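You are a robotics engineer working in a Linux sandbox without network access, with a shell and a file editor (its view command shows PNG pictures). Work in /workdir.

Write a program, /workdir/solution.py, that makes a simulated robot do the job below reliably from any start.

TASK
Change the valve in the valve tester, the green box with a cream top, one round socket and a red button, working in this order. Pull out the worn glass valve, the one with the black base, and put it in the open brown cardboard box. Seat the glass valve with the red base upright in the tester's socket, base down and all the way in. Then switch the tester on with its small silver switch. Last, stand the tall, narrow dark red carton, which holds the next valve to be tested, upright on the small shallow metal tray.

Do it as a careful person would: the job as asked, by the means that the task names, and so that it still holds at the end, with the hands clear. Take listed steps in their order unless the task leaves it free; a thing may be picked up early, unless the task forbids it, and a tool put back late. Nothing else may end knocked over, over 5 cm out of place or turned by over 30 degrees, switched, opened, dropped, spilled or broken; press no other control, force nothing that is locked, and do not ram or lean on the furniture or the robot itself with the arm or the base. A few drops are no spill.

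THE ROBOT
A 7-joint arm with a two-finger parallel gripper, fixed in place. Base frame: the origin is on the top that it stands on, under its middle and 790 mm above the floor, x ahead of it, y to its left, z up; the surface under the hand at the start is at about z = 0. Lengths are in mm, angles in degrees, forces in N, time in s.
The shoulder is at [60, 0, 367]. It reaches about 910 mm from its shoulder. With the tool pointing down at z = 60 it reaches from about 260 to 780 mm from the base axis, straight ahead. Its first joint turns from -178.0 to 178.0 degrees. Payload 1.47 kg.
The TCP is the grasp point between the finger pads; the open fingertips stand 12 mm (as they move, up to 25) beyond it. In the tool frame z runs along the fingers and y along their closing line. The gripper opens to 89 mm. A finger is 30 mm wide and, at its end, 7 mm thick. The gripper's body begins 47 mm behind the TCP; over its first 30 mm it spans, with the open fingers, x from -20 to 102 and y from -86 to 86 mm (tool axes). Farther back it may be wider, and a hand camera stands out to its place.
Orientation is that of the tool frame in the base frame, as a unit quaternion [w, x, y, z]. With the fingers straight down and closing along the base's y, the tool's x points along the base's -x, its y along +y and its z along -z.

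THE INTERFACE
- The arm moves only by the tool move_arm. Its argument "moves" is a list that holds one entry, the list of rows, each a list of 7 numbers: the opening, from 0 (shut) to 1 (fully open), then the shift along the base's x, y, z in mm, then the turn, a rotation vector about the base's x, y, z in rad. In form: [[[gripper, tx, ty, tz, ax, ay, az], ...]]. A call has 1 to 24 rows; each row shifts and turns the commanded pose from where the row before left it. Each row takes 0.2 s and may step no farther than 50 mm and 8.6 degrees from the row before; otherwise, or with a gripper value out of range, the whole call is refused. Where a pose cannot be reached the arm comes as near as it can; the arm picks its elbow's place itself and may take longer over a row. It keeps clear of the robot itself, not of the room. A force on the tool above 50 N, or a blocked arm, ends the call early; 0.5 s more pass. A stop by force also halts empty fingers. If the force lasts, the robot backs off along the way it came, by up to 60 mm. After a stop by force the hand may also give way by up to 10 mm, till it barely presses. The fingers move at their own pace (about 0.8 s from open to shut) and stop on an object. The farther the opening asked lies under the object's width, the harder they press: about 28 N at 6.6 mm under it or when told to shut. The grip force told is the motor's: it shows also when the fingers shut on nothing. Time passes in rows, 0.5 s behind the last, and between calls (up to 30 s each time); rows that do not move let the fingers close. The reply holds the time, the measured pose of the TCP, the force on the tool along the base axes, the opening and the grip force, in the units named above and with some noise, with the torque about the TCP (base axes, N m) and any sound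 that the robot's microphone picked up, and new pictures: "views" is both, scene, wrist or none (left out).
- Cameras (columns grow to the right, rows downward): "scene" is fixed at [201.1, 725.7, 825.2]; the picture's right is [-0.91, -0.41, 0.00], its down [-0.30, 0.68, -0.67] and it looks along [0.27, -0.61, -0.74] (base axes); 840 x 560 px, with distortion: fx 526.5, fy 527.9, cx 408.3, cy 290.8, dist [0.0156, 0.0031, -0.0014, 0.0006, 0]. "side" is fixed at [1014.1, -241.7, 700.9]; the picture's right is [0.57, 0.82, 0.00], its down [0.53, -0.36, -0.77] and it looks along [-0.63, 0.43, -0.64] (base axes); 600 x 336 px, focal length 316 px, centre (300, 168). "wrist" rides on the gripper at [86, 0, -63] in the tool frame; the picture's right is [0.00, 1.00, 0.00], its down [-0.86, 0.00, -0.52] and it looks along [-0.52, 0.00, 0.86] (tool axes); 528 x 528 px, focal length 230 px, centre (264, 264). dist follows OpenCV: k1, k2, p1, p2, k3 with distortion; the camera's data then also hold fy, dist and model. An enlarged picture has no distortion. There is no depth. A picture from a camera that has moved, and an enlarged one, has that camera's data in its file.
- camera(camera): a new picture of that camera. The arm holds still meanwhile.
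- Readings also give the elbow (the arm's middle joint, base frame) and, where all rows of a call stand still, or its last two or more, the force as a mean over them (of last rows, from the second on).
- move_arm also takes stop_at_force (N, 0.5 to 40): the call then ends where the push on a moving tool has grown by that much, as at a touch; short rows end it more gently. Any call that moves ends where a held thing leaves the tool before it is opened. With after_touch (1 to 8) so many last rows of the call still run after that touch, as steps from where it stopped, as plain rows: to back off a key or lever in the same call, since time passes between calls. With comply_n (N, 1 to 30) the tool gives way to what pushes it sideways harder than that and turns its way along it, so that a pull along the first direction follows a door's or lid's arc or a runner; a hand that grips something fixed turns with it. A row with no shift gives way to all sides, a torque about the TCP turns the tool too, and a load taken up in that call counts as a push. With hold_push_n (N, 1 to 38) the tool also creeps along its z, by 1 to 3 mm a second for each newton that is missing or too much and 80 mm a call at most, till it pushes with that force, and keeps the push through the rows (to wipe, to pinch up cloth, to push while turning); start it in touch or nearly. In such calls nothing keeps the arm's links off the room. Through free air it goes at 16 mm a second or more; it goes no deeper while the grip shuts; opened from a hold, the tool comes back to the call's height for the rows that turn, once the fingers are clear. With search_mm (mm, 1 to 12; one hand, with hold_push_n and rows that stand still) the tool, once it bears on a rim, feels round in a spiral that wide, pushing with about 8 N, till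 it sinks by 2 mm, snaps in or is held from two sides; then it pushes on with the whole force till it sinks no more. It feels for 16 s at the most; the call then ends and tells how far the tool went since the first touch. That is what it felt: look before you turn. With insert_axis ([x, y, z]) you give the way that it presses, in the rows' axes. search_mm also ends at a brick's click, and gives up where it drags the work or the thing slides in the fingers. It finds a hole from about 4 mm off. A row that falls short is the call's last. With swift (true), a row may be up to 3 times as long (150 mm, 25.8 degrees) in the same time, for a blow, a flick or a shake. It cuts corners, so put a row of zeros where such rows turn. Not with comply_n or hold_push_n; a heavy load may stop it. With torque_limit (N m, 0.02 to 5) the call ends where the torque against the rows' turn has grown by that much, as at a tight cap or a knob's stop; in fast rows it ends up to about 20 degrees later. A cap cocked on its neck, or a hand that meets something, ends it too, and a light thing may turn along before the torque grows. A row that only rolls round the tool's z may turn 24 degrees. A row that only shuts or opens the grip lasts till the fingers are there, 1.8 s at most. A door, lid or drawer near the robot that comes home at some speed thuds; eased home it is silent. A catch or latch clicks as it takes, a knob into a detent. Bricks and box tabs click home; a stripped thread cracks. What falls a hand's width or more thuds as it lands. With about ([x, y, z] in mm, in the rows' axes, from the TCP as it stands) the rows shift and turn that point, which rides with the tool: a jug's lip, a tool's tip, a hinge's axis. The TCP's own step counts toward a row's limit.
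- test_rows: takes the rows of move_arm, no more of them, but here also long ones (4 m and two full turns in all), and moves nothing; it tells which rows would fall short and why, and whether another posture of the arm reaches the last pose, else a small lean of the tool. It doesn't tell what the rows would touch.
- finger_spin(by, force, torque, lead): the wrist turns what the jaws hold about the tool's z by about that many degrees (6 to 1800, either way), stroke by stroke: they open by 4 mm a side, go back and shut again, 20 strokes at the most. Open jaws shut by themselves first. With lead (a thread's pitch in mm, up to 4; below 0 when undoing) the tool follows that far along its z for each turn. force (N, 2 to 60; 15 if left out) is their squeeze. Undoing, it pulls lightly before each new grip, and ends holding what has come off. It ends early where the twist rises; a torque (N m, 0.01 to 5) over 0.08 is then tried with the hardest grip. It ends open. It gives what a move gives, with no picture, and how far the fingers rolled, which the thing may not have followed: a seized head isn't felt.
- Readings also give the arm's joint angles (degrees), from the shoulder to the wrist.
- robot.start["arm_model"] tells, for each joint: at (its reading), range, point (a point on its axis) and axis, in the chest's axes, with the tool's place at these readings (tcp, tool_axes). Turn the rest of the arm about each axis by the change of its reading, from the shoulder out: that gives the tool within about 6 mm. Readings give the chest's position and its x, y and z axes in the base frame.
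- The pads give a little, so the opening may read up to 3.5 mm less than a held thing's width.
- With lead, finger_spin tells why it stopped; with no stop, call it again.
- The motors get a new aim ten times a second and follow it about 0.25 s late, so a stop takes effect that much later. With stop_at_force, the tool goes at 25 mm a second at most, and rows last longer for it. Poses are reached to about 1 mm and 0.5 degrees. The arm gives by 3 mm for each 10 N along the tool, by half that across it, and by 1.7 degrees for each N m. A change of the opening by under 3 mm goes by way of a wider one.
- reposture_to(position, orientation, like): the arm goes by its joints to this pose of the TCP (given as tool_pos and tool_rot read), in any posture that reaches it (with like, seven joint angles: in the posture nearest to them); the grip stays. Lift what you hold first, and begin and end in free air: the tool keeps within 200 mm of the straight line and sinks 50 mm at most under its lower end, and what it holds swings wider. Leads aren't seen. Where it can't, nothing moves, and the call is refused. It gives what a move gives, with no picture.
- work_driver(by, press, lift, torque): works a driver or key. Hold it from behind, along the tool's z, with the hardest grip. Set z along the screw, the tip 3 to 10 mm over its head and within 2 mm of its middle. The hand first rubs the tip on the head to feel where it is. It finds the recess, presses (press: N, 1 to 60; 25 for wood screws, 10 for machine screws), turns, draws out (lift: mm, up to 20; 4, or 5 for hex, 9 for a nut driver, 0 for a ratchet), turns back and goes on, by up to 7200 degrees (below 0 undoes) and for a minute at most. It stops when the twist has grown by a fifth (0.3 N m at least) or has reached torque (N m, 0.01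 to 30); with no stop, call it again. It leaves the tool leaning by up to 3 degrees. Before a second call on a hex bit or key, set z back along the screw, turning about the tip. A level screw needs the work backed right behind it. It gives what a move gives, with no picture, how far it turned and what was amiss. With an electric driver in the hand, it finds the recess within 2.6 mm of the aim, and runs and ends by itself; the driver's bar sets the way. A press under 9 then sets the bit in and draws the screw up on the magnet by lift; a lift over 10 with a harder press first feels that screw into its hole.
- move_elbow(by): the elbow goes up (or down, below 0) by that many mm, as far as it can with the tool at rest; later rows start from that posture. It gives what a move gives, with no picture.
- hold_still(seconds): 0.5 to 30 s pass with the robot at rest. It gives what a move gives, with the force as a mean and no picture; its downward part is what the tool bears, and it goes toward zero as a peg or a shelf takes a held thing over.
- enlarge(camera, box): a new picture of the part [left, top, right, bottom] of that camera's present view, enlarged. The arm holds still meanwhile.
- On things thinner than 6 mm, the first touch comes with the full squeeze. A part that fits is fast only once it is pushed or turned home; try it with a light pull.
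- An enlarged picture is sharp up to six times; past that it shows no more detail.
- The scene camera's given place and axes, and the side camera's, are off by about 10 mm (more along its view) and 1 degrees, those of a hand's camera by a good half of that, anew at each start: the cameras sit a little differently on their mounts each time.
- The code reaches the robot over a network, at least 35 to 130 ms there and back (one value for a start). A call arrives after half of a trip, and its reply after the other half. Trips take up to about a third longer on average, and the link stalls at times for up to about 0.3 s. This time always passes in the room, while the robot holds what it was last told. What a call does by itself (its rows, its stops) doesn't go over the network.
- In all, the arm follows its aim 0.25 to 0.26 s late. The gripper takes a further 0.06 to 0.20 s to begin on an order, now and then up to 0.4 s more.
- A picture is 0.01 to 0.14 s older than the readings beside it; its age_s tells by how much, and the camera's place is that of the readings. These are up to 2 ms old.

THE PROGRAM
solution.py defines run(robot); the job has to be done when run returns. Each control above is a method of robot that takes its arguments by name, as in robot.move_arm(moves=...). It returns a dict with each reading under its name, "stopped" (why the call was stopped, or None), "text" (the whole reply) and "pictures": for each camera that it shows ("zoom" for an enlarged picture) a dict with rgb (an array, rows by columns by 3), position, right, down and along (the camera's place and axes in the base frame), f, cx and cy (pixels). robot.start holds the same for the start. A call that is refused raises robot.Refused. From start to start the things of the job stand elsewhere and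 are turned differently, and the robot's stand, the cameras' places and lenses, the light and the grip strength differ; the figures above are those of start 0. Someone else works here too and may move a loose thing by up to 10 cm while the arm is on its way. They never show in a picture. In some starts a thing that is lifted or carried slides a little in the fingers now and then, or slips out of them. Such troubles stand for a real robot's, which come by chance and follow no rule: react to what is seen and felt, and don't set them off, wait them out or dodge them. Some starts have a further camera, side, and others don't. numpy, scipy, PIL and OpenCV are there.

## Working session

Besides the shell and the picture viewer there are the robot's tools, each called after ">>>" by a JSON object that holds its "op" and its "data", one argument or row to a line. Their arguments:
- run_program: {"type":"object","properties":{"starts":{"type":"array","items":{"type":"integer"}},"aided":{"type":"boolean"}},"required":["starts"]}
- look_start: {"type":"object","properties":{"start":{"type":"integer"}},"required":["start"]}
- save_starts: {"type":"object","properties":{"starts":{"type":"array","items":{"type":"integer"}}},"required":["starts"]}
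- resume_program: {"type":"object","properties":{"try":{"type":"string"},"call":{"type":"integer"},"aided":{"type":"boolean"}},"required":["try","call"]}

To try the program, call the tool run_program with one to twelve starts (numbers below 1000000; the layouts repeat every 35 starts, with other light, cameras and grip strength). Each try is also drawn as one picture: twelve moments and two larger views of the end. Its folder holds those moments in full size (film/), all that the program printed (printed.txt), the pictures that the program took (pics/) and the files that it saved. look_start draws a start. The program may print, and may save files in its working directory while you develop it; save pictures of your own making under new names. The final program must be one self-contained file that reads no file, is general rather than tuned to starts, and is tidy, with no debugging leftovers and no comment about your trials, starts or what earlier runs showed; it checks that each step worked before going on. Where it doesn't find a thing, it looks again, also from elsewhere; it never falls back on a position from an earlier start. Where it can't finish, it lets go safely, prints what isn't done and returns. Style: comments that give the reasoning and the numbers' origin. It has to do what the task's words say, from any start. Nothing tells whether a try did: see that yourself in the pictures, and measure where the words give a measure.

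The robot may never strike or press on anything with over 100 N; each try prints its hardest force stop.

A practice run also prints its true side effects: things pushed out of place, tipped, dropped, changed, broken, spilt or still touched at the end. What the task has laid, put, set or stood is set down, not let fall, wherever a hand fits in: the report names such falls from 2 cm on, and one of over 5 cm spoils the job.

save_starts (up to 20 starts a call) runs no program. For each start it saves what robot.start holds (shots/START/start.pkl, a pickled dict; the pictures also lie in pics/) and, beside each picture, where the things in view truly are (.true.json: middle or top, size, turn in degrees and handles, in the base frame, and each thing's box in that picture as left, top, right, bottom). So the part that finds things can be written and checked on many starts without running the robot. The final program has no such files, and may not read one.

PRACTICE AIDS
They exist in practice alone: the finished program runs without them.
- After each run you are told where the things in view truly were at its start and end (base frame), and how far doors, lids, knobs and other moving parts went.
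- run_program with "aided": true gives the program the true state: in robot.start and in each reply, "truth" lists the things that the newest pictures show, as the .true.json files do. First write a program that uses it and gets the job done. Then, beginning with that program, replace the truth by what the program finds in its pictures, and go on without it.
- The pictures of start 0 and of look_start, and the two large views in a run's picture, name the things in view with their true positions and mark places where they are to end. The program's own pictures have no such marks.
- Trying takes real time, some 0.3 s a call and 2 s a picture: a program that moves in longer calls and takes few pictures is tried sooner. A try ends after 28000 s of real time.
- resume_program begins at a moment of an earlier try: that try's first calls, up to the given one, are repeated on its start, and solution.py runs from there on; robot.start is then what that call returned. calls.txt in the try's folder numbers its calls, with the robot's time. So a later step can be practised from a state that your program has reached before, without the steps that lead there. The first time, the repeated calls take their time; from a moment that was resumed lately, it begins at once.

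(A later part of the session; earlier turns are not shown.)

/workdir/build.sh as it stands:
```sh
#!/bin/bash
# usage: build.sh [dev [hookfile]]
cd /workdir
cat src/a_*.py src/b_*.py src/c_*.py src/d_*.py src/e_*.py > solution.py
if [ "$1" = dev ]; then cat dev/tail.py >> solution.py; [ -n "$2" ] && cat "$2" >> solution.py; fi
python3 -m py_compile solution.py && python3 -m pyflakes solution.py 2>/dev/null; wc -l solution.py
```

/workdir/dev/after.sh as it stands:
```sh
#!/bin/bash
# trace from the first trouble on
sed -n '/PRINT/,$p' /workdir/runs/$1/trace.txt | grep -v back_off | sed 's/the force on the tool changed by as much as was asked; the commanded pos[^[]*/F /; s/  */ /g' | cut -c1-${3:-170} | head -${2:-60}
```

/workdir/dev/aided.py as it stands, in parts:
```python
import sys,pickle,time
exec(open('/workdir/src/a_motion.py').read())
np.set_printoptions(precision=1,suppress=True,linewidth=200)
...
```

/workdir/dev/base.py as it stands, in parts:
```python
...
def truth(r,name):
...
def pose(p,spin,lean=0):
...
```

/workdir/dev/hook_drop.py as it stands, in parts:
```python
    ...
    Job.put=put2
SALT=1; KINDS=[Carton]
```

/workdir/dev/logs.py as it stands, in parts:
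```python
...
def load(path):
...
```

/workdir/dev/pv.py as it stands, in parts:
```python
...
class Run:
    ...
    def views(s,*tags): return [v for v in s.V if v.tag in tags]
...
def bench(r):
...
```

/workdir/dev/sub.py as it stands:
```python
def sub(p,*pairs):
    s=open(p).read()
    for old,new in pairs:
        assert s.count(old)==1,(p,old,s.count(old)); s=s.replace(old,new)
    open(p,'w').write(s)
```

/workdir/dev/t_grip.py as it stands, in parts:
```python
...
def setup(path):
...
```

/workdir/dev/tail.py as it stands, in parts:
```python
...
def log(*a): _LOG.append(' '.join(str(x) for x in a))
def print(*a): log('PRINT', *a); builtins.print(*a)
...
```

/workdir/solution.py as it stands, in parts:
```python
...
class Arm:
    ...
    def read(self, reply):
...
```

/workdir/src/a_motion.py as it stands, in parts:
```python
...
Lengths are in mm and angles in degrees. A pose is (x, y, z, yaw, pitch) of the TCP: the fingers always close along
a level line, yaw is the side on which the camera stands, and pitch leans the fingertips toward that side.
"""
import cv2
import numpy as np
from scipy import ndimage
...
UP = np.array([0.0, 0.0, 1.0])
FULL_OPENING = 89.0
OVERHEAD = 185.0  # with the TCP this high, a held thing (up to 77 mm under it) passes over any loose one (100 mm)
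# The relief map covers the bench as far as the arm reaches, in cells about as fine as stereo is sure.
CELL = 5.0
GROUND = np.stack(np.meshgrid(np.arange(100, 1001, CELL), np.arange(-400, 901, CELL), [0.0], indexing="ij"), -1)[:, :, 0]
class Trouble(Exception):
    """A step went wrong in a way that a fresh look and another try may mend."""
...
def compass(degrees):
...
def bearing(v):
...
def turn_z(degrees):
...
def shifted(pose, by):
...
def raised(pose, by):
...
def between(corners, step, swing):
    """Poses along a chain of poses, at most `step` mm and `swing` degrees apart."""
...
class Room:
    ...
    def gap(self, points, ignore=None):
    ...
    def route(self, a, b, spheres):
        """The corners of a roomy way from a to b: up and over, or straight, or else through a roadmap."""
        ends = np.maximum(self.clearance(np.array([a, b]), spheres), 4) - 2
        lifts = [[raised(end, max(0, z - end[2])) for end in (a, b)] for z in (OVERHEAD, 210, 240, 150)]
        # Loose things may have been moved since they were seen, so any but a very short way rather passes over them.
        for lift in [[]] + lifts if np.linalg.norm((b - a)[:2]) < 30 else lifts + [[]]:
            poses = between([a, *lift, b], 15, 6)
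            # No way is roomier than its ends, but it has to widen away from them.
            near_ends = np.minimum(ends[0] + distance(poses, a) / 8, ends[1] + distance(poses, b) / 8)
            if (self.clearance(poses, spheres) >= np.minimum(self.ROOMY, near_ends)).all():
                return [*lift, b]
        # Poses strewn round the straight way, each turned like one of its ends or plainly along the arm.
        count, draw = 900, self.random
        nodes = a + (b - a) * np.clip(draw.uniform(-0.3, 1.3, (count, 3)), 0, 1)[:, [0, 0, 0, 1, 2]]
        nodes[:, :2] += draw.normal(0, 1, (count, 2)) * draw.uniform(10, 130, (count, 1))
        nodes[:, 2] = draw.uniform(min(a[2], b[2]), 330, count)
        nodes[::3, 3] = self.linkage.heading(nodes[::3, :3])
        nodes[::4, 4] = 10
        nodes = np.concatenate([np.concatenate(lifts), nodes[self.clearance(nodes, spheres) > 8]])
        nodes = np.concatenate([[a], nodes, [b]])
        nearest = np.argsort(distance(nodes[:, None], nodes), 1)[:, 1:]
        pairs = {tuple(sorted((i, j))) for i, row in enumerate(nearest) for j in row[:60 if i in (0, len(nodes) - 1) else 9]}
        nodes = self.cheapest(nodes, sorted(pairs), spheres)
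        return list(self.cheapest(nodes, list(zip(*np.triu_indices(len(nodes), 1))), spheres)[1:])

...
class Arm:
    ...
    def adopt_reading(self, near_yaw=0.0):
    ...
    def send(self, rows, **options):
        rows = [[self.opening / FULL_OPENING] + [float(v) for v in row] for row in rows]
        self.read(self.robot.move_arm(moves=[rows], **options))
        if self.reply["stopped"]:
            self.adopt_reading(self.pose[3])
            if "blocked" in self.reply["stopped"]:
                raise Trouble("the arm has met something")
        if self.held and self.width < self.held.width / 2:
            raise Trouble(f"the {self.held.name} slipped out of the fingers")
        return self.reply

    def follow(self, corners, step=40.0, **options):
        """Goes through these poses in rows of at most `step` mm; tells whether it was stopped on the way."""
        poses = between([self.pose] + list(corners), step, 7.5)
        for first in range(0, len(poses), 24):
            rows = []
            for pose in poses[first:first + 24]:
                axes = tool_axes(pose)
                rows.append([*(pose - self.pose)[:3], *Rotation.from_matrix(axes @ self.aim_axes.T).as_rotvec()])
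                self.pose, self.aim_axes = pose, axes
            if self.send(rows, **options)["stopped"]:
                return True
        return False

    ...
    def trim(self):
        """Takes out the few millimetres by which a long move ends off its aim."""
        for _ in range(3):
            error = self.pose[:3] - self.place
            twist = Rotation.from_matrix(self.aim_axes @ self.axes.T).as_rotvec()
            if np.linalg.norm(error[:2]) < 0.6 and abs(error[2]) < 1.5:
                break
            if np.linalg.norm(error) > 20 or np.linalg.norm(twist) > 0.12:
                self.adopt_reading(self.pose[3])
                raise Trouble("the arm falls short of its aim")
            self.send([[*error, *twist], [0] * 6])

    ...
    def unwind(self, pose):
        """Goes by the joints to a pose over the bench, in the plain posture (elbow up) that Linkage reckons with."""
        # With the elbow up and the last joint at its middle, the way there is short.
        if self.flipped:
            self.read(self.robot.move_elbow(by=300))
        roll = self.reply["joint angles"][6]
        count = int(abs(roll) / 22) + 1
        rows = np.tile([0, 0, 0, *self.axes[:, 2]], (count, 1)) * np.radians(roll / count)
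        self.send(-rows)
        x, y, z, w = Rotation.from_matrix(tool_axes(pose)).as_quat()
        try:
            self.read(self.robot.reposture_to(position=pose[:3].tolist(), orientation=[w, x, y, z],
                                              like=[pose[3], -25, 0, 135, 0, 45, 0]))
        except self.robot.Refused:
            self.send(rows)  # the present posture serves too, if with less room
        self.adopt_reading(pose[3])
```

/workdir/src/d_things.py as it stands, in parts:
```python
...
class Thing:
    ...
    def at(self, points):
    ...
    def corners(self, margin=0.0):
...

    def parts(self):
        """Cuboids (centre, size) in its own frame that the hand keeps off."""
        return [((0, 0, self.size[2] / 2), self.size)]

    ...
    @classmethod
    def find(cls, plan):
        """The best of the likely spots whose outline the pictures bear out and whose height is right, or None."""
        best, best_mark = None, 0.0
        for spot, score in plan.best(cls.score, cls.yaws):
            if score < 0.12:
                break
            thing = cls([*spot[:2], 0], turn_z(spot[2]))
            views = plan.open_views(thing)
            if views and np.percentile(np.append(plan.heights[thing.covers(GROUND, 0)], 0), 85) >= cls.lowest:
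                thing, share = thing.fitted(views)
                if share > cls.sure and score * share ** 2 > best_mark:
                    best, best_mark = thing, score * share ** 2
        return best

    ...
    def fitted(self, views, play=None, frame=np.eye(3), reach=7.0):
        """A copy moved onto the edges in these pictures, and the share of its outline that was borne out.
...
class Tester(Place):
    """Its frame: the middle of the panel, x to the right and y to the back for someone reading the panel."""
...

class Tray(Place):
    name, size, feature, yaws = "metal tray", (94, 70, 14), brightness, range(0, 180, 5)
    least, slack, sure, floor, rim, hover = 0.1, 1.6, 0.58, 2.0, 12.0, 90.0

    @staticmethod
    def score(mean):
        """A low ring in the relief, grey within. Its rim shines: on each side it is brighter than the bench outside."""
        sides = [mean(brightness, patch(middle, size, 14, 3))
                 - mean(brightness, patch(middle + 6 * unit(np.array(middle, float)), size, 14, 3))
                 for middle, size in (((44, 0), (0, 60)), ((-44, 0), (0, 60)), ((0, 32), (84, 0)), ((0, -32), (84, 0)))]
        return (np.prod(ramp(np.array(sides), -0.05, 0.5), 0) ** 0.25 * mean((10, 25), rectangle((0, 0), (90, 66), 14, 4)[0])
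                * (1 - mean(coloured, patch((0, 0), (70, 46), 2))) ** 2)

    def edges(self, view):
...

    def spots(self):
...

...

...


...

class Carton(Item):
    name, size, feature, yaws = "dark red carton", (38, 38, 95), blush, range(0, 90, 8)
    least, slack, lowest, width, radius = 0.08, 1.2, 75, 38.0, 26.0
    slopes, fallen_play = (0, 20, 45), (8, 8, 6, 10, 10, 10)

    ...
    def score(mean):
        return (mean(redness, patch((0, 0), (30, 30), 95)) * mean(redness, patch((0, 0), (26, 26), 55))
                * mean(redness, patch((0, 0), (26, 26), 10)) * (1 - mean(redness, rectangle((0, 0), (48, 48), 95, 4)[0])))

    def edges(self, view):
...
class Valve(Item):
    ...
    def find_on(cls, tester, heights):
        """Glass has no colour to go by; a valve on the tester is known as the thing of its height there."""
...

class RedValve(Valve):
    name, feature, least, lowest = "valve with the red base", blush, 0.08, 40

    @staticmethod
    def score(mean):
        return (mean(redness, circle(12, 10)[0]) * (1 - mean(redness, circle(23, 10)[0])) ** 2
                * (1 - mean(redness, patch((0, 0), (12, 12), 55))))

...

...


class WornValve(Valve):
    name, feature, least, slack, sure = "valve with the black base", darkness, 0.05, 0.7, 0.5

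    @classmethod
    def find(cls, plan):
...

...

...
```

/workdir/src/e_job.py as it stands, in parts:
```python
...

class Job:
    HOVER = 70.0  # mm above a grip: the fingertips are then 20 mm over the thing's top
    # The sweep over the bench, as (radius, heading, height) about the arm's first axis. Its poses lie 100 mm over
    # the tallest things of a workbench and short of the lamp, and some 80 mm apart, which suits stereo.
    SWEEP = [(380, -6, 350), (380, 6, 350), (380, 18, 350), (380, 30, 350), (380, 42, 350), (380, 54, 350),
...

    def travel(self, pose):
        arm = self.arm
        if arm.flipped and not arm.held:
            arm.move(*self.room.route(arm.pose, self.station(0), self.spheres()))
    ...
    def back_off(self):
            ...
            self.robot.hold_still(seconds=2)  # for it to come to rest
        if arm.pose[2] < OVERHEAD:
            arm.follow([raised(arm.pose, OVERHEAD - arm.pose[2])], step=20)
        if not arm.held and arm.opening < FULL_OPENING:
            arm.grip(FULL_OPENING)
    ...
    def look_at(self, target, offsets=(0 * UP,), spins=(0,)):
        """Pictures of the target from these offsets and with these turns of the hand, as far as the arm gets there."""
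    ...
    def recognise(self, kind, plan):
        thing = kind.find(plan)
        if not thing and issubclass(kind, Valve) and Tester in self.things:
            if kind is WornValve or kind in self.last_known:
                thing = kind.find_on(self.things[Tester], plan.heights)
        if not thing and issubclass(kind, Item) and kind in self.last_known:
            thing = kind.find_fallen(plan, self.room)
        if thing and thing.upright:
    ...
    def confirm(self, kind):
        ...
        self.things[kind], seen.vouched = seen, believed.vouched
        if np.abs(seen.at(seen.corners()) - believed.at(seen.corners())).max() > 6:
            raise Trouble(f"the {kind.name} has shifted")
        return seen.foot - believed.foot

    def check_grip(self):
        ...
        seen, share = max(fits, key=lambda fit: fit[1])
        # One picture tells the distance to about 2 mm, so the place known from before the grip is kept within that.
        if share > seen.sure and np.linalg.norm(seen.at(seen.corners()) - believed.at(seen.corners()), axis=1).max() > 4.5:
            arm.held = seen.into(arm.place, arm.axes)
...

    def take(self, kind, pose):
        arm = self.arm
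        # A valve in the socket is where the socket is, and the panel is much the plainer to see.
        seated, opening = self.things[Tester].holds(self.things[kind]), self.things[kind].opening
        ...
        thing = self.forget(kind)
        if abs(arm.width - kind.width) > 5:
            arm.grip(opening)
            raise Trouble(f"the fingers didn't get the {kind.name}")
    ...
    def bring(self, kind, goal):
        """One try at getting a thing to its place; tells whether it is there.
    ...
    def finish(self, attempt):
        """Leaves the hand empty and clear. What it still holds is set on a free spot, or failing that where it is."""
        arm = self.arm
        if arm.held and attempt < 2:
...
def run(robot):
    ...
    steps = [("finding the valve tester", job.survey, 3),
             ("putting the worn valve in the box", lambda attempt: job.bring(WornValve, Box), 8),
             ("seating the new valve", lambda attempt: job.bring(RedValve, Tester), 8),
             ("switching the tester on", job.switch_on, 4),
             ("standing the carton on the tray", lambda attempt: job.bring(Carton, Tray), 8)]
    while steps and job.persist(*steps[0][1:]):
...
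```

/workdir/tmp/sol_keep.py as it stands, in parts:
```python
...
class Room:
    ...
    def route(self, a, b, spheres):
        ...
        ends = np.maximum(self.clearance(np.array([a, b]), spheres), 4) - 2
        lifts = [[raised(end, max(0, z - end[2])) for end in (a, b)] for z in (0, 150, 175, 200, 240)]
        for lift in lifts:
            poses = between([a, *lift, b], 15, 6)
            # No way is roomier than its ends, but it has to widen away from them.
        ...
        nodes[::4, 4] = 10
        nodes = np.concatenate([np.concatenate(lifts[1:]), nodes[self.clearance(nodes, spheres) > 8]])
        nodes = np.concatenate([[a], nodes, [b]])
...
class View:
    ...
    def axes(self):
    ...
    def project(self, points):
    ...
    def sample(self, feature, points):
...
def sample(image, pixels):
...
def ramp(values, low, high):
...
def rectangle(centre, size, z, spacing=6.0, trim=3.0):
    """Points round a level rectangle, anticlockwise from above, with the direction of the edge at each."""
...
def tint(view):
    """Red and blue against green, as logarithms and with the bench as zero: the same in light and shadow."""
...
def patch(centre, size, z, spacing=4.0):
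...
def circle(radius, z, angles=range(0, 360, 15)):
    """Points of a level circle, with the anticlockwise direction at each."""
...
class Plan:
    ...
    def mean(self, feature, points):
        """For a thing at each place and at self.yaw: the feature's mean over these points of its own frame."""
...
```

```bash
cd /workdir; python3 - <<'E'
import glob,pickle,numpy as np,collections
for d in sorted(glob.glob('runs/01[0-9]*')+glob.glob('runs/02*')):
    try: L=pickle.load(open(d+'/log.pkl','rb')); L[0][3]
    except Exception: continue
    o=[]
    for i,(n,k,r,t) in enumerate(L[1:],1):
        ls=[l for l in r['text'].split('\n') if 'leant' in l or 'hardest' in l]
        if ls: o.append((i,t,[l[:70] for l in ls],r.get('tool_pos'),r.get('elbow')))
    if o: print(d[5:],len(o),o[0])
E
```

```text
016_start46 27 (181, 'lower', ['the forearm leant on something, up to 57 N', 'hardest press of base, trunk or arm so far: 56 N'], [661.0, 120.8, 85.8], [256.7, 160.6, 519.6])
```

```bash
cd /workdir/dev; python3 - <<'E'
from sub import sub
sub('/workdir/src/a_motion.py',
('''OVERHEAD = 185.0  # with the TCP this high, a held thing (up to 77 mm under it) passes over any loose one (100 mm)
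''',''),
('''        """The corners of a roomy way from a to b: up and over, or straight, or else through a roadmap."""
''','''        """The corners of a roomy way from a to b: straight, or up and over, or else through a roadmap.

        Low ways come first, so that whatever slips out of the fingers has least far to fall.
        """
'''),
('''for z in (OVERHEAD, 210, 240, 150)]
        # Loose things may have been moved since they were seen, so any but a very short way rather passes over them.
        for lift in [[]] + lifts if np.linalg.norm((b - a)[:2]) < 30 else lifts + [[]]:
''','''for z in (0, 150, 175, 200, 240)]
        for lift in lifts:
'''),
('np.concatenate(lifts),','np.concatenate(lifts[1:]),'),
('''        if self.reply["stopped"]:
            self.adopt_reading(self.pose[3])
            if "blocked" in self.reply["stopped"]:
                raise Trouble("the arm has met something")
        if self.held and self.width < self.held.width / 2:
            raise Trouble(f"the {self.held.name} slipped out of the fingers")
''','''        # A row that is out of reach ends the call too, though that doesn't count as a stop.
        stopped, short = self.reply["stopped"] or "", "out of reach" in self.reply["text"]
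        if stopped or short:
            self.adopt_reading(self.pose[3])
        if self.held and self.width < self.held.width / 2:
            raise Trouble(f"the {self.held.name} slipped out of the fingers")
        if short or "blocked" in stopped:
            raise Trouble("the arm can't reach a pose on its way" if short else "the arm has met something")
'''))
sub('/workdir/src/e_job.py',
('''        if arm.pose[2] < OVERHEAD:
            arm.follow([raised(arm.pose, OVERHEAD - arm.pose[2])], step=20)
''','''        if arm.pose[2] < self.OVERHEAD:
            arm.follow([raised(arm.pose, self.OVERHEAD - arm.pose[2])], step=20)
'''),
('''above a grip: the fingertips are then 20 mm over the thing's top
''','''above a grip: the fingertips are then 20 mm over the thing's top
    OVERHEAD = 185.0  # at this height a held thing, up to 77 mm under the TCP, clears the box and the carton
'''))
E
cat > t_on3.py <<'E'
from t_grip import *
rng=np.random.default_rng(0)
for p in sorted(glob.glob('/workdir/runs/020_*')+glob.glob('/workdir/runs/024_*')+glob.glob('/workdir/runs/014_*')):
    try: r=setup(p)
    except Exception as e: continue
    te=Tester([*r.panel[:2],0],turn_z(r.panel[2])); la=r.views('look_at'); o=[]
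    sw=[i for i,(n,k,x,t) in enumerate(r.L) if t=='switch_on']
    for kind,vs in ((WornValve,la[:3]),(RedValve,[v for v in la if sw and sw[0]<v.i<sw[-1]+4][:1])):
        if not vs: continue
        foot=te.at(Tester.SOCKET) if kind is RedValve else r.truth['worn']['c']-41*UP
        good=kind(foot+[3,-3,0],np.eye(3)).fitted(vs)[1]
        bad=[kind(te.at([*xy,60]),np.eye(3)).fitted(vs)[1] for xy in rng.uniform([-100,-85],[100,85],(14,2)) if np.linalg.norm((te.at([*xy,0])-foot)[:2])>30]
        o.append('%s %.2f bad %.2f'%(kind.__name__,good,max(bad)))
    print(r.name,*o)
E
python3 t_on3.py
```

```text
014_start71
014_start73
014_start76
014_start77
014_start79
014_start82
014_start87
014_start89
020_start11 WornValve 0.57 bad 0.23 RedValve 0.82 bad 0.26
020_start140 WornValve 0.63 bad 0.34 RedValve 0.52 bad 0.08
020_start143 WornValve 0.54 bad 0.25 RedValve 0.86 bad 0.38
020_start147 WornValve 0.53 bad 0.36 RedValve 0.84 bad 0.18
020_start150 WornValve 0.52 bad 0.22 RedValve 0.84 bad 0.22
020_start154 WornValve 0.54 bad 0.28 RedValve 0.82 bad 0.28
020_start157 WornValve 0.74 bad 0.51 RedValve 0.79 bad 0.09
020_start81 WornValve 0.63 bad 0.32 RedValve 0.57 bad 0.22
024_start175 WornValve 0.54 bad 0.29
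024_start176 WornValve 0.63 bad 0.31 RedValve 0.55 bad 0.09
024_start179 WornValve 0.64 bad 0.41
024_start184 WornValve 0.64 bad 0.30 RedValve 0.75 bad 0.22
024_start185 WornValve 0.54 bad 0.27 RedValve 0.71 bad 0.18
024_start190 WornValve 0.54 bad 0.26 RedValve 0.62 bad 0.16
024_start192 WornValve 0.50 bad 0.27 RedValve 0.51 bad 0.27
024_start194 WornValve 0.69 bad 0.30 RedValve 0.83 bad 0.31
```

```bash
cd /workdir/dev; python3 - <<'E'
from sub import sub
sub('/workdir/src/e_job.py',
('''        thing = kind.find(plan)
        if not thing and issubclass(kind, Valve) and Tester in self.things:
            if kind is WornValve or kind in self.last_known:
                thing = kind.find_on(self.things[Tester], plan.heights)
        if not thing and issubclass(kind, Item) and kind in self.last_known:
''','''        """Finds a thing in these pictures and takes it into the room. Only one that was lost can have fallen."""
        thing, last = kind.find(plan), self.last_known.get(kind)
        if not thing and Tester in self.things and (kind is WornValve or (kind is RedValve and last)):
            thing = kind.find_on(self.things[Tester], plan.heights)
            # At a new place, that may be a stray peak of the relief unless the valve's outline shows there too.
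            if thing and last and np.linalg.norm(thing.middle - last.middle) > 10:
                thing = thing if thing.fitted(plan.views)[1] > 0.4 else None
        if not thing and last and issubclass(kind, Item):
'''),
('job.bring(WornValve, Box), 8)','job.bring(WornValve, Box), 14)'),
('job.bring(RedValve, Tester), 8)','job.bring(RedValve, Tester), 14)'),
('job.bring(Carton, Tray), 8)','job.bring(Carton, Tray), 14)'),
('job.switch_on, 4)','job.switch_on, 5)'))
E
cd ..; grep HOOK runs/024_start184/trace.txt;  dev/after.sh 024_start184 30 170 | grep -v "^ fit"; grep -h "recognise(WornValve.*\(6\.\| 21\.5\)\]" runs/0*/trace.txt | head
```

```text
HOOK (<class '<run_path>.WornValve'>, np.float64(0.0), np.float64(12.869132448517277))
HOOK moved Box [ -5.1 -49.5   0. ] -16
HOOK moved RedValve [48.7  9.5  0. ] 6
PRINT Trying again: the valve with the black base slipped out of the fingers
[57-56 t127 c5.7] recognise(WornValve, Plan) -> WornValve[735.9 28.1 75.5] y0 t90 err[-0.7 -0.1 0.5] tt91 
[57-56 t127 c9.4] plan_take(WornValve[735.9 28.1 75.5] y0 t90, Box[388. 333. 0.] y47 t0) -> (82.41, [773.7 69.4 99.7 47.5 20. ]) 
[58-59 t153 c0.1] confirm(WornValve) -> [ 0.2 -0.7 0. ] 
[57-68 t166 c0.2] take(WornValve, [773.7 69.4 99.7 47.5 20. ]) -> None 
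[70-70 t175 c0.2] confirm(Box) -> ! 
[69-70 t175 c4.4] put(Box[388. 333. 0.] y47 t0) -> ! 
PRINT Trying again: the cardboard box is no longer where it was
[82-81 t191 c2.9] recognise(Box, Plan) -> Box[393.4 382.2 0. ] y63 t0 err[3.4 0.2 0. ] tt0 
[83-83 t204 c0.1] confirm(Box) -> [0.1 0.1 0. ] 
 STOP 88 stopped in row 12: the force on the tool changed by as much as was asked; the commanded po [410.7, 391.6, 46.9] [-0.7, 0.3, 1.3] 28.5
[85-89 t216 c0.0] lower([411.3 389.9 46.9 9.1 20.1], Box[393.5 382.4 0. ] y63 t0) -> True [-0.3 1.7 0. ] gap 20
[82-92 t220 c2.2] put(Box[393.4 382.2 0. ] y63 t0) -> True 
[93-92 t220 c0.2] plan_take(RedValve[574.7 284.5 0. ] y6 t0, Tester[770.6 21.6 0. ] y-135 t0) -> (5.19, [574.7 284.5 53. 8.9 10. ]) 
[94-95 t224 c0.1] confirm(RedValve) -> ! 
[93-95 t224 c0.1] take(RedValve, [574.7 284.5 53. 8.9 10. ]) -> ! 
PRINT Trying again: the valve with the red base is no longer where it was
```

```bash
cd /workdir; ./build.sh; awk 'length>120 {print FILENAME":"FNR": "length": "$0}' src/*.py; python3 - <<'E'
import re,ast
s=open('/workdir/solution.py').read(); t=ast.parse(s)
names=set()
for n in ast.walk(t):
    if isinstance(n,(ast.FunctionDef,ast.ClassDef)): names.add(n.name)
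    if isinstance(n,ast.Assign):
        for x in n.targets:
            for y in ast.walk(x):
                if isinstance(y,ast.Name): names.add(y.id)
                if isinstance(y,ast.Attribute): names.add(y.attr)
print([n for n in names if len(re.findall(r'\b'+n+r'\b',s))<2])
E
```

```text
1629 solution.py
src/a_motion.py:22: 121: GROUND = np.stack(np.meshgrid(np.arange(100, 1001, CELL), np.arange(-400, 901, CELL), [0.0], indexing="ij"), -1)[:, :, 0]
src/a_motion.py:181: 124:         aside = np.array([cv2.distanceTransform(np.uint8(heights < z), cv2.DIST_L2, cv2.DIST_MASK_PRECISE) for z in levels])
src/a_motion.py:255: 125:         pairs = {tuple(sorted((i, j))) for i, row in enumerate(nearest) for j in row[:60 if i in (0, len(nodes) - 1) else 9]}
src/d_things.py:211: 129:         return (mean(cardboard, patch((0, 0), (190, 150), 100, 10)) * mean(cardboard, rectangle((0, 0), (204, 164), 100)[0]) ** 2
src/d_things.py:251: 125:         return (np.prod(ramp(np.array(sides), -0.05, 0.5), 0) ** 0.25 * mean((10, 25), rectangle((0, 0), (90, 66), 14, 4)[0])
src/d_things.py:283: 124:         self.costs = np.linalg.norm(self.bare - near, axis=1) / 100 + (100 - room.gap(self.bare + 100 * UP, type(item))) / 5
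src/d_things.py:319: 131:         return np.array([[*self.at([0, 0, z]), self.radius] for z in np.linspace(self.radius - 10, self.size[2] - self.radius, 5)])
src/d_things.py:396: 122:                 * mean(redness, patch((0, 0), (26, 26), 10)) * (1 - mean(redness, rectangle((0, 0), (48, 48), 95, 4)[0])))
src/e_job.py:111: 138:         self.mount.bench_tint += np.nanmedian([sample(tint(view), view.project(GROUND[40:130:2, 80:190:2])) for view in views], (0, 1, 2))
src/e_job.py:162: 122:                     views += self.look_at(thing.middle, [130 * compass(bearing(thing.axes[:, 2]) + a) for a in (-90, 90)])
src/e_job.py:202: 123:         if share > seen.sure and np.linalg.norm(seen.at(seen.corners()) - believed.at(seen.corners()), axis=1).max() > 4.5:
src/e_job.py:355: 125:             if arm.follow([shifted(pose, reach * back)], step=3, stop_at_force=10) or "click" in str(arm.reply.get("heard")):
['run']
```

```bash
cd /workdir/dev; python3 - <<'E'
from sub import sub
sub('/workdir/src/a_motion.py',
('''a level line, yaw is the side on which the camera stands, and pitch leans the fingertips toward that side.
"""''','''a level line, yaw is the side on which the camera stands, and pitch leans the fingertips toward that side.
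The hand's figures come from the robot's description. The things' sizes and tints are measures of the parts
themselves; their places are always taken from the pictures.
"""'''),
('''GROUND = np.stack(np.meshgrid(np.arange(100, 1001, CELL), np.arange(-400, 901, CELL), [0.0], indexing="ij"), -1)[:, :, 0]
''','''GROUND = np.moveaxis(np.mgrid[100:1001:CELL, -400:901:CELL, 0:1][..., 0], 0, -1)
'''),
('''        aside = np.array([cv2.distanceTransform(np.uint8(heights < z), cv2.DIST_L2, cv2.DIST_MASK_PRECISE) for z in levels])
''','''        aside = [cv2.distanceTransform(np.uint8(heights < z), cv2.DIST_L2, cv2.DIST_MASK_PRECISE) for z in levels]
'''),
('''        pairs = {tuple(sorted((i, j))) for i, row in enumerate(nearest) for j in row[:60 if i in (0, len(nodes) - 1) else 9]}
''','''        # Each is linked to its 9 nearest; the two ends, which lie in tight spots, to 60.
        degrees = [60] + [9] * (len(nodes) - 2) + [60]
        pairs = {tuple(sorted((i, j))) for i, row in enumerate(nearest) for j in row[:degrees[i]]}
'''),
('''        """Takes out the few millimetres by which a long move ends off its aim."""
''','''        """Takes out the few millimetres by which a long move ends off its aim, down to what the arm can hold."""
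'''),
('''        """Goes through these poses in rows of at most `step` mm; tells whether it was stopped on the way."""
        poses = between([self.pose] + list(corners), step, 7.5)
''','''        """Goes through these poses in rows of at most `step` mm; tells whether it was stopped on the way."""
        poses = between([self.pose] + list(corners), step, 7.5)  # a row may turn by 8.6, and a call has 24 rows
'''),
('''        # With the elbow up and the last joint at its middle, the way there is short.
''','''        # With the elbow up and the last joint at its middle (a rolling row may turn by 24), the way there is short.
'''))
sub('/workdir/src/d_things.py',
('''        return (mean(cardboard, patch((0, 0), (190, 150), 100, 10)) * mean(cardboard, rectangle((0, 0), (204, 164), 100)[0]) ** 2
''','''        """Card all over its opening and along its rim, and none just outside that."""
        return (mean(cardboard, patch((0, 0), (190, 150), 100, 10))
                * mean(cardboard, rectangle((0, 0), (204, 164), 100)[0]) ** 2
'''),
('''        return (np.prod(ramp(np.array(sides), -0.05, 0.5), 0) ** 0.25 * mean((10, 25), rectangle((0, 0), (90, 66), 14, 4)[0])
''','''        return (np.prod(ramp(np.array(sides), -0.05, 0.5), 0) ** 0.25
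                * mean((10, 25), rectangle((0, 0), (90, 66), 14, 4)[0])
'''),
('''        self.costs = np.linalg.norm(self.bare - near, axis=1) / 100 + (100 - room.gap(self.bare + 100 * UP, type(item))) / 5
''','''        cramped = 100 - room.gap(self.bare + 100 * UP, type(item))
        self.costs = np.linalg.norm(self.bare - near, axis=1) / 100 + cramped / 5
'''),
('''        return np.array([[*self.at([0, 0, z]), self.radius] for z in np.linspace(self.radius - 10, self.size[2] - self.radius, 5)])
''','''        heights = np.linspace(self.radius - 10, self.size[2] - self.radius, 5)
        return np.array([[*self.at([0, 0, z]), self.radius] for z in heights])
'''),
('''        return (mean(redness, patch((0, 0), (30, 30), 95)) * mean(redness, patch((0, 0), (26, 26), 55))
                * mean(redness, patch((0, 0), (26, 26), 10)) * (1 - mean(redness, rectangle((0, 0), (48, 48), 95, 4)[0])))
''','''        """Red from its top down to its foot, and not red round its top."""
        return (mean(redness, patch((0, 0), (30, 30), 95)) * mean(redness, patch((0, 0), (26, 26), 55))
                * mean(redness, patch((0, 0), (26, 26), 10))
                * (1 - mean(redness, rectangle((0, 0), (48, 48), 95, 4)[0])))
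'''),
('''        return (mean(redness, circle(12, 10)[0]) * (1''','''        """A red ring of the base's size, with no red round it or above it."""
        return (mean(redness, circle(12, 10)[0]) * (1'''),
('''    def find(cls, plan):
        return None
''','''    def find(cls, plan):
        """It has no colour to score the bench by; find_on and find_fallen go by the relief instead."""
        return None
'''),
('''class Tray(Place):
''','''class Tray(Place):
    """Sheet metal 2 mm thick; the carton has 16 mm to spare on each side of it."""

'''),
('''class Carton(Item):
''','''class Carton(Item):
    """Square in plan, so it is gripped across either pair of faces."""

'''),
('''class RedValve(Valve):
''','''class RedValve(Valve):
    """The new valve, which stands on the bench."""

'''),
('''class WornValve(Valve):
''','''class WornValve(Valve):
    """The old valve, which stands on the tester."""

'''))
sub('/workdir/src/e_job.py',
('''class Job:
''','''class Job:
    """The steps of the job. Touches are felt at 4 N: well over the force's noise of 1 N, and harmless to glass."""

'''),
('''        self.mount.bench_tint += np.nanmedian([sample(tint(view), view.project(GROUND[40:130:2, 80:190:2])) for view in views], (0, 1, 2))
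''','''        swept = GROUND[40:130:2, 80:190:2]
        self.mount.bench_tint += np.nanmedian([sample(tint(view), view.project(swept)) for view in views], (0, 1, 2))
'''),
('''                    views += self.look_at(thing.middle, [130 * compass(bearing(thing.axes[:, 2]) + a) for a in (-90, 90)])
''','''                    aside = 130 * compass(bearing(thing.axes[:, 2]) + 90)
                    views += self.look_at(thing.middle, (-aside, aside))
'''),
('''        if share > seen.sure and np.linalg.norm(seen.at(seen.corners()) - believed.at(seen.corners()), axis=1).max() > 4.5:
''','''        if share > seen.sure and seen.apart(believed) > 4.5:
'''),
('''        # One picture tells the distance to about 2 mm, so the place known from before the grip is kept within that.
''','''        # One picture tells the distance to about 2 mm, so within twice that the place known from the grip is kept.
'''),
('''        if np.abs(seen.at(seen.corners()) - believed.at(seen.corners())).max() > 6:
            raise Trouble(f"the {kind.name} has shifted")
''','''        if seen.apart(believed) > 7:  # more than a plan has room for
            raise Trouble(f"the {kind.name} has shifted")
'''),
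('''            if arm.follow([shifted(pose, reach * back)], step=3, stop_at_force=10) or "click" in str(arm.reply.get("heard")):
''','''            stopped = arm.follow([shifted(pose, reach * back)], step=3, stop_at_force=10)
            if stopped or "click" in str(arm.reply.get("heard")):
'''),
('''        if abs(arm.width - kind.width) > 5:
''','''        if abs(arm.width - kind.width) > 5:  # the pads give by up to 3.5
'''),
('''    def take(self, kind, pose):
''','''    def take(self, kind, pose):
        """Grips the thing and lifts it, after a look from above and, if it stands free, one between the fingers."""
'''),
('''    def travel(self, pose):
''','''    def travel(self, pose):
        """Goes there by a roomy way, at 225 mm a second or, with a load, at 175."""
'''),
('''        """Leaves the hand empty and clear. What it still holds is set on a free spot, or failing that where it is."""
''','''        """Parks the hand, empty and high. What it still holds is set on a free spot, or failing that where it is."""
'''))
sub('/workdir/src/d_things.py',
('''    def parts(self):
        """Cuboids (centre, size) in its own frame that the hand keeps off."""
''','''    def apart(self, other):
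        """How far its corners are, at the most, from those of another estimate of the same thing."""
        return np.linalg.norm(self.at(self.corners()) - other.at(self.corners()), axis=1).max()

    def parts(self):
        """Cuboids (centre, size) in its own frame that the hand keeps off."""
'''))
E
cd ..; ./build.sh; awk 'length>120 {print FILENAME":"FNR": "length": "$0}' src/*.py; python3 - <<'E'
import numpy as np
CELL=5.0
a=np.stack(np.meshgrid(np.arange(100, 1001, CELL), np.arange(-400, 901, CELL), [0.0], indexing="ij"), -1)[:, :, 0]
b=np.moveaxis(np.mgrid[100:1001:CELL, -400:901:CELL, 0:1][..., 0], 0, -1)
print(a.shape,b.shape,b.dtype,np.array_equal(a,b),b.flags['C_CONTIGUOUS'])
E
grep -h "has shifted" runs/0*/trace.txt | sort | uniq -c
```

```text
1661 solution.py
(181, 261, 3) (181, 261, 3) float64 True False
      1 PRINT Trying again: the cardboard box has shifted
      5 PRINT Trying again: the dark red carton has shifted
      1 PRINT Trying again: the metal tray has shifted
      9 PRINT Trying again: the valve with the black base has shifted
      2 PRINT Trying again: the valve with the red base has shifted
```

```bash
cd /workdir/dev; python3 - <<'E'
from sub import sub
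sub('/workdir/src/a_motion.py',
('''np.moveaxis(np.mgrid[100:1001:CELL, -400:901:CELL, 0:1][..., 0], 0, -1)''','''np.stack(np.mgrid[100:1001:CELL, -400:901:CELL, 0:1], -1)[:, :, 0]'''))
import numpy as np
CELL=5.0
a=np.stack(np.meshgrid(np.arange(100, 1001, CELL), np.arange(-400, 901, CELL), [0.0], indexing="ij"), -1)[:, :, 0]
b=np.stack(np.mgrid[100:1001:CELL, -400:901:CELL, 0:1], -1)[:, :, 0]
print(np.array_equal(a,b),b.flags['C_CONTIGUOUS'],b.dtype)
E
cd ..; sed -i 's/SALT=1; KINDS=\[Carton\]/SALT=3; KINDS=[Carton,RedValve,RedValve,WornValve]/' dev/hook_drop.py; ./build.sh dev dev/hook_drop.py
```

```text
True True float64
1748 solution.py
```

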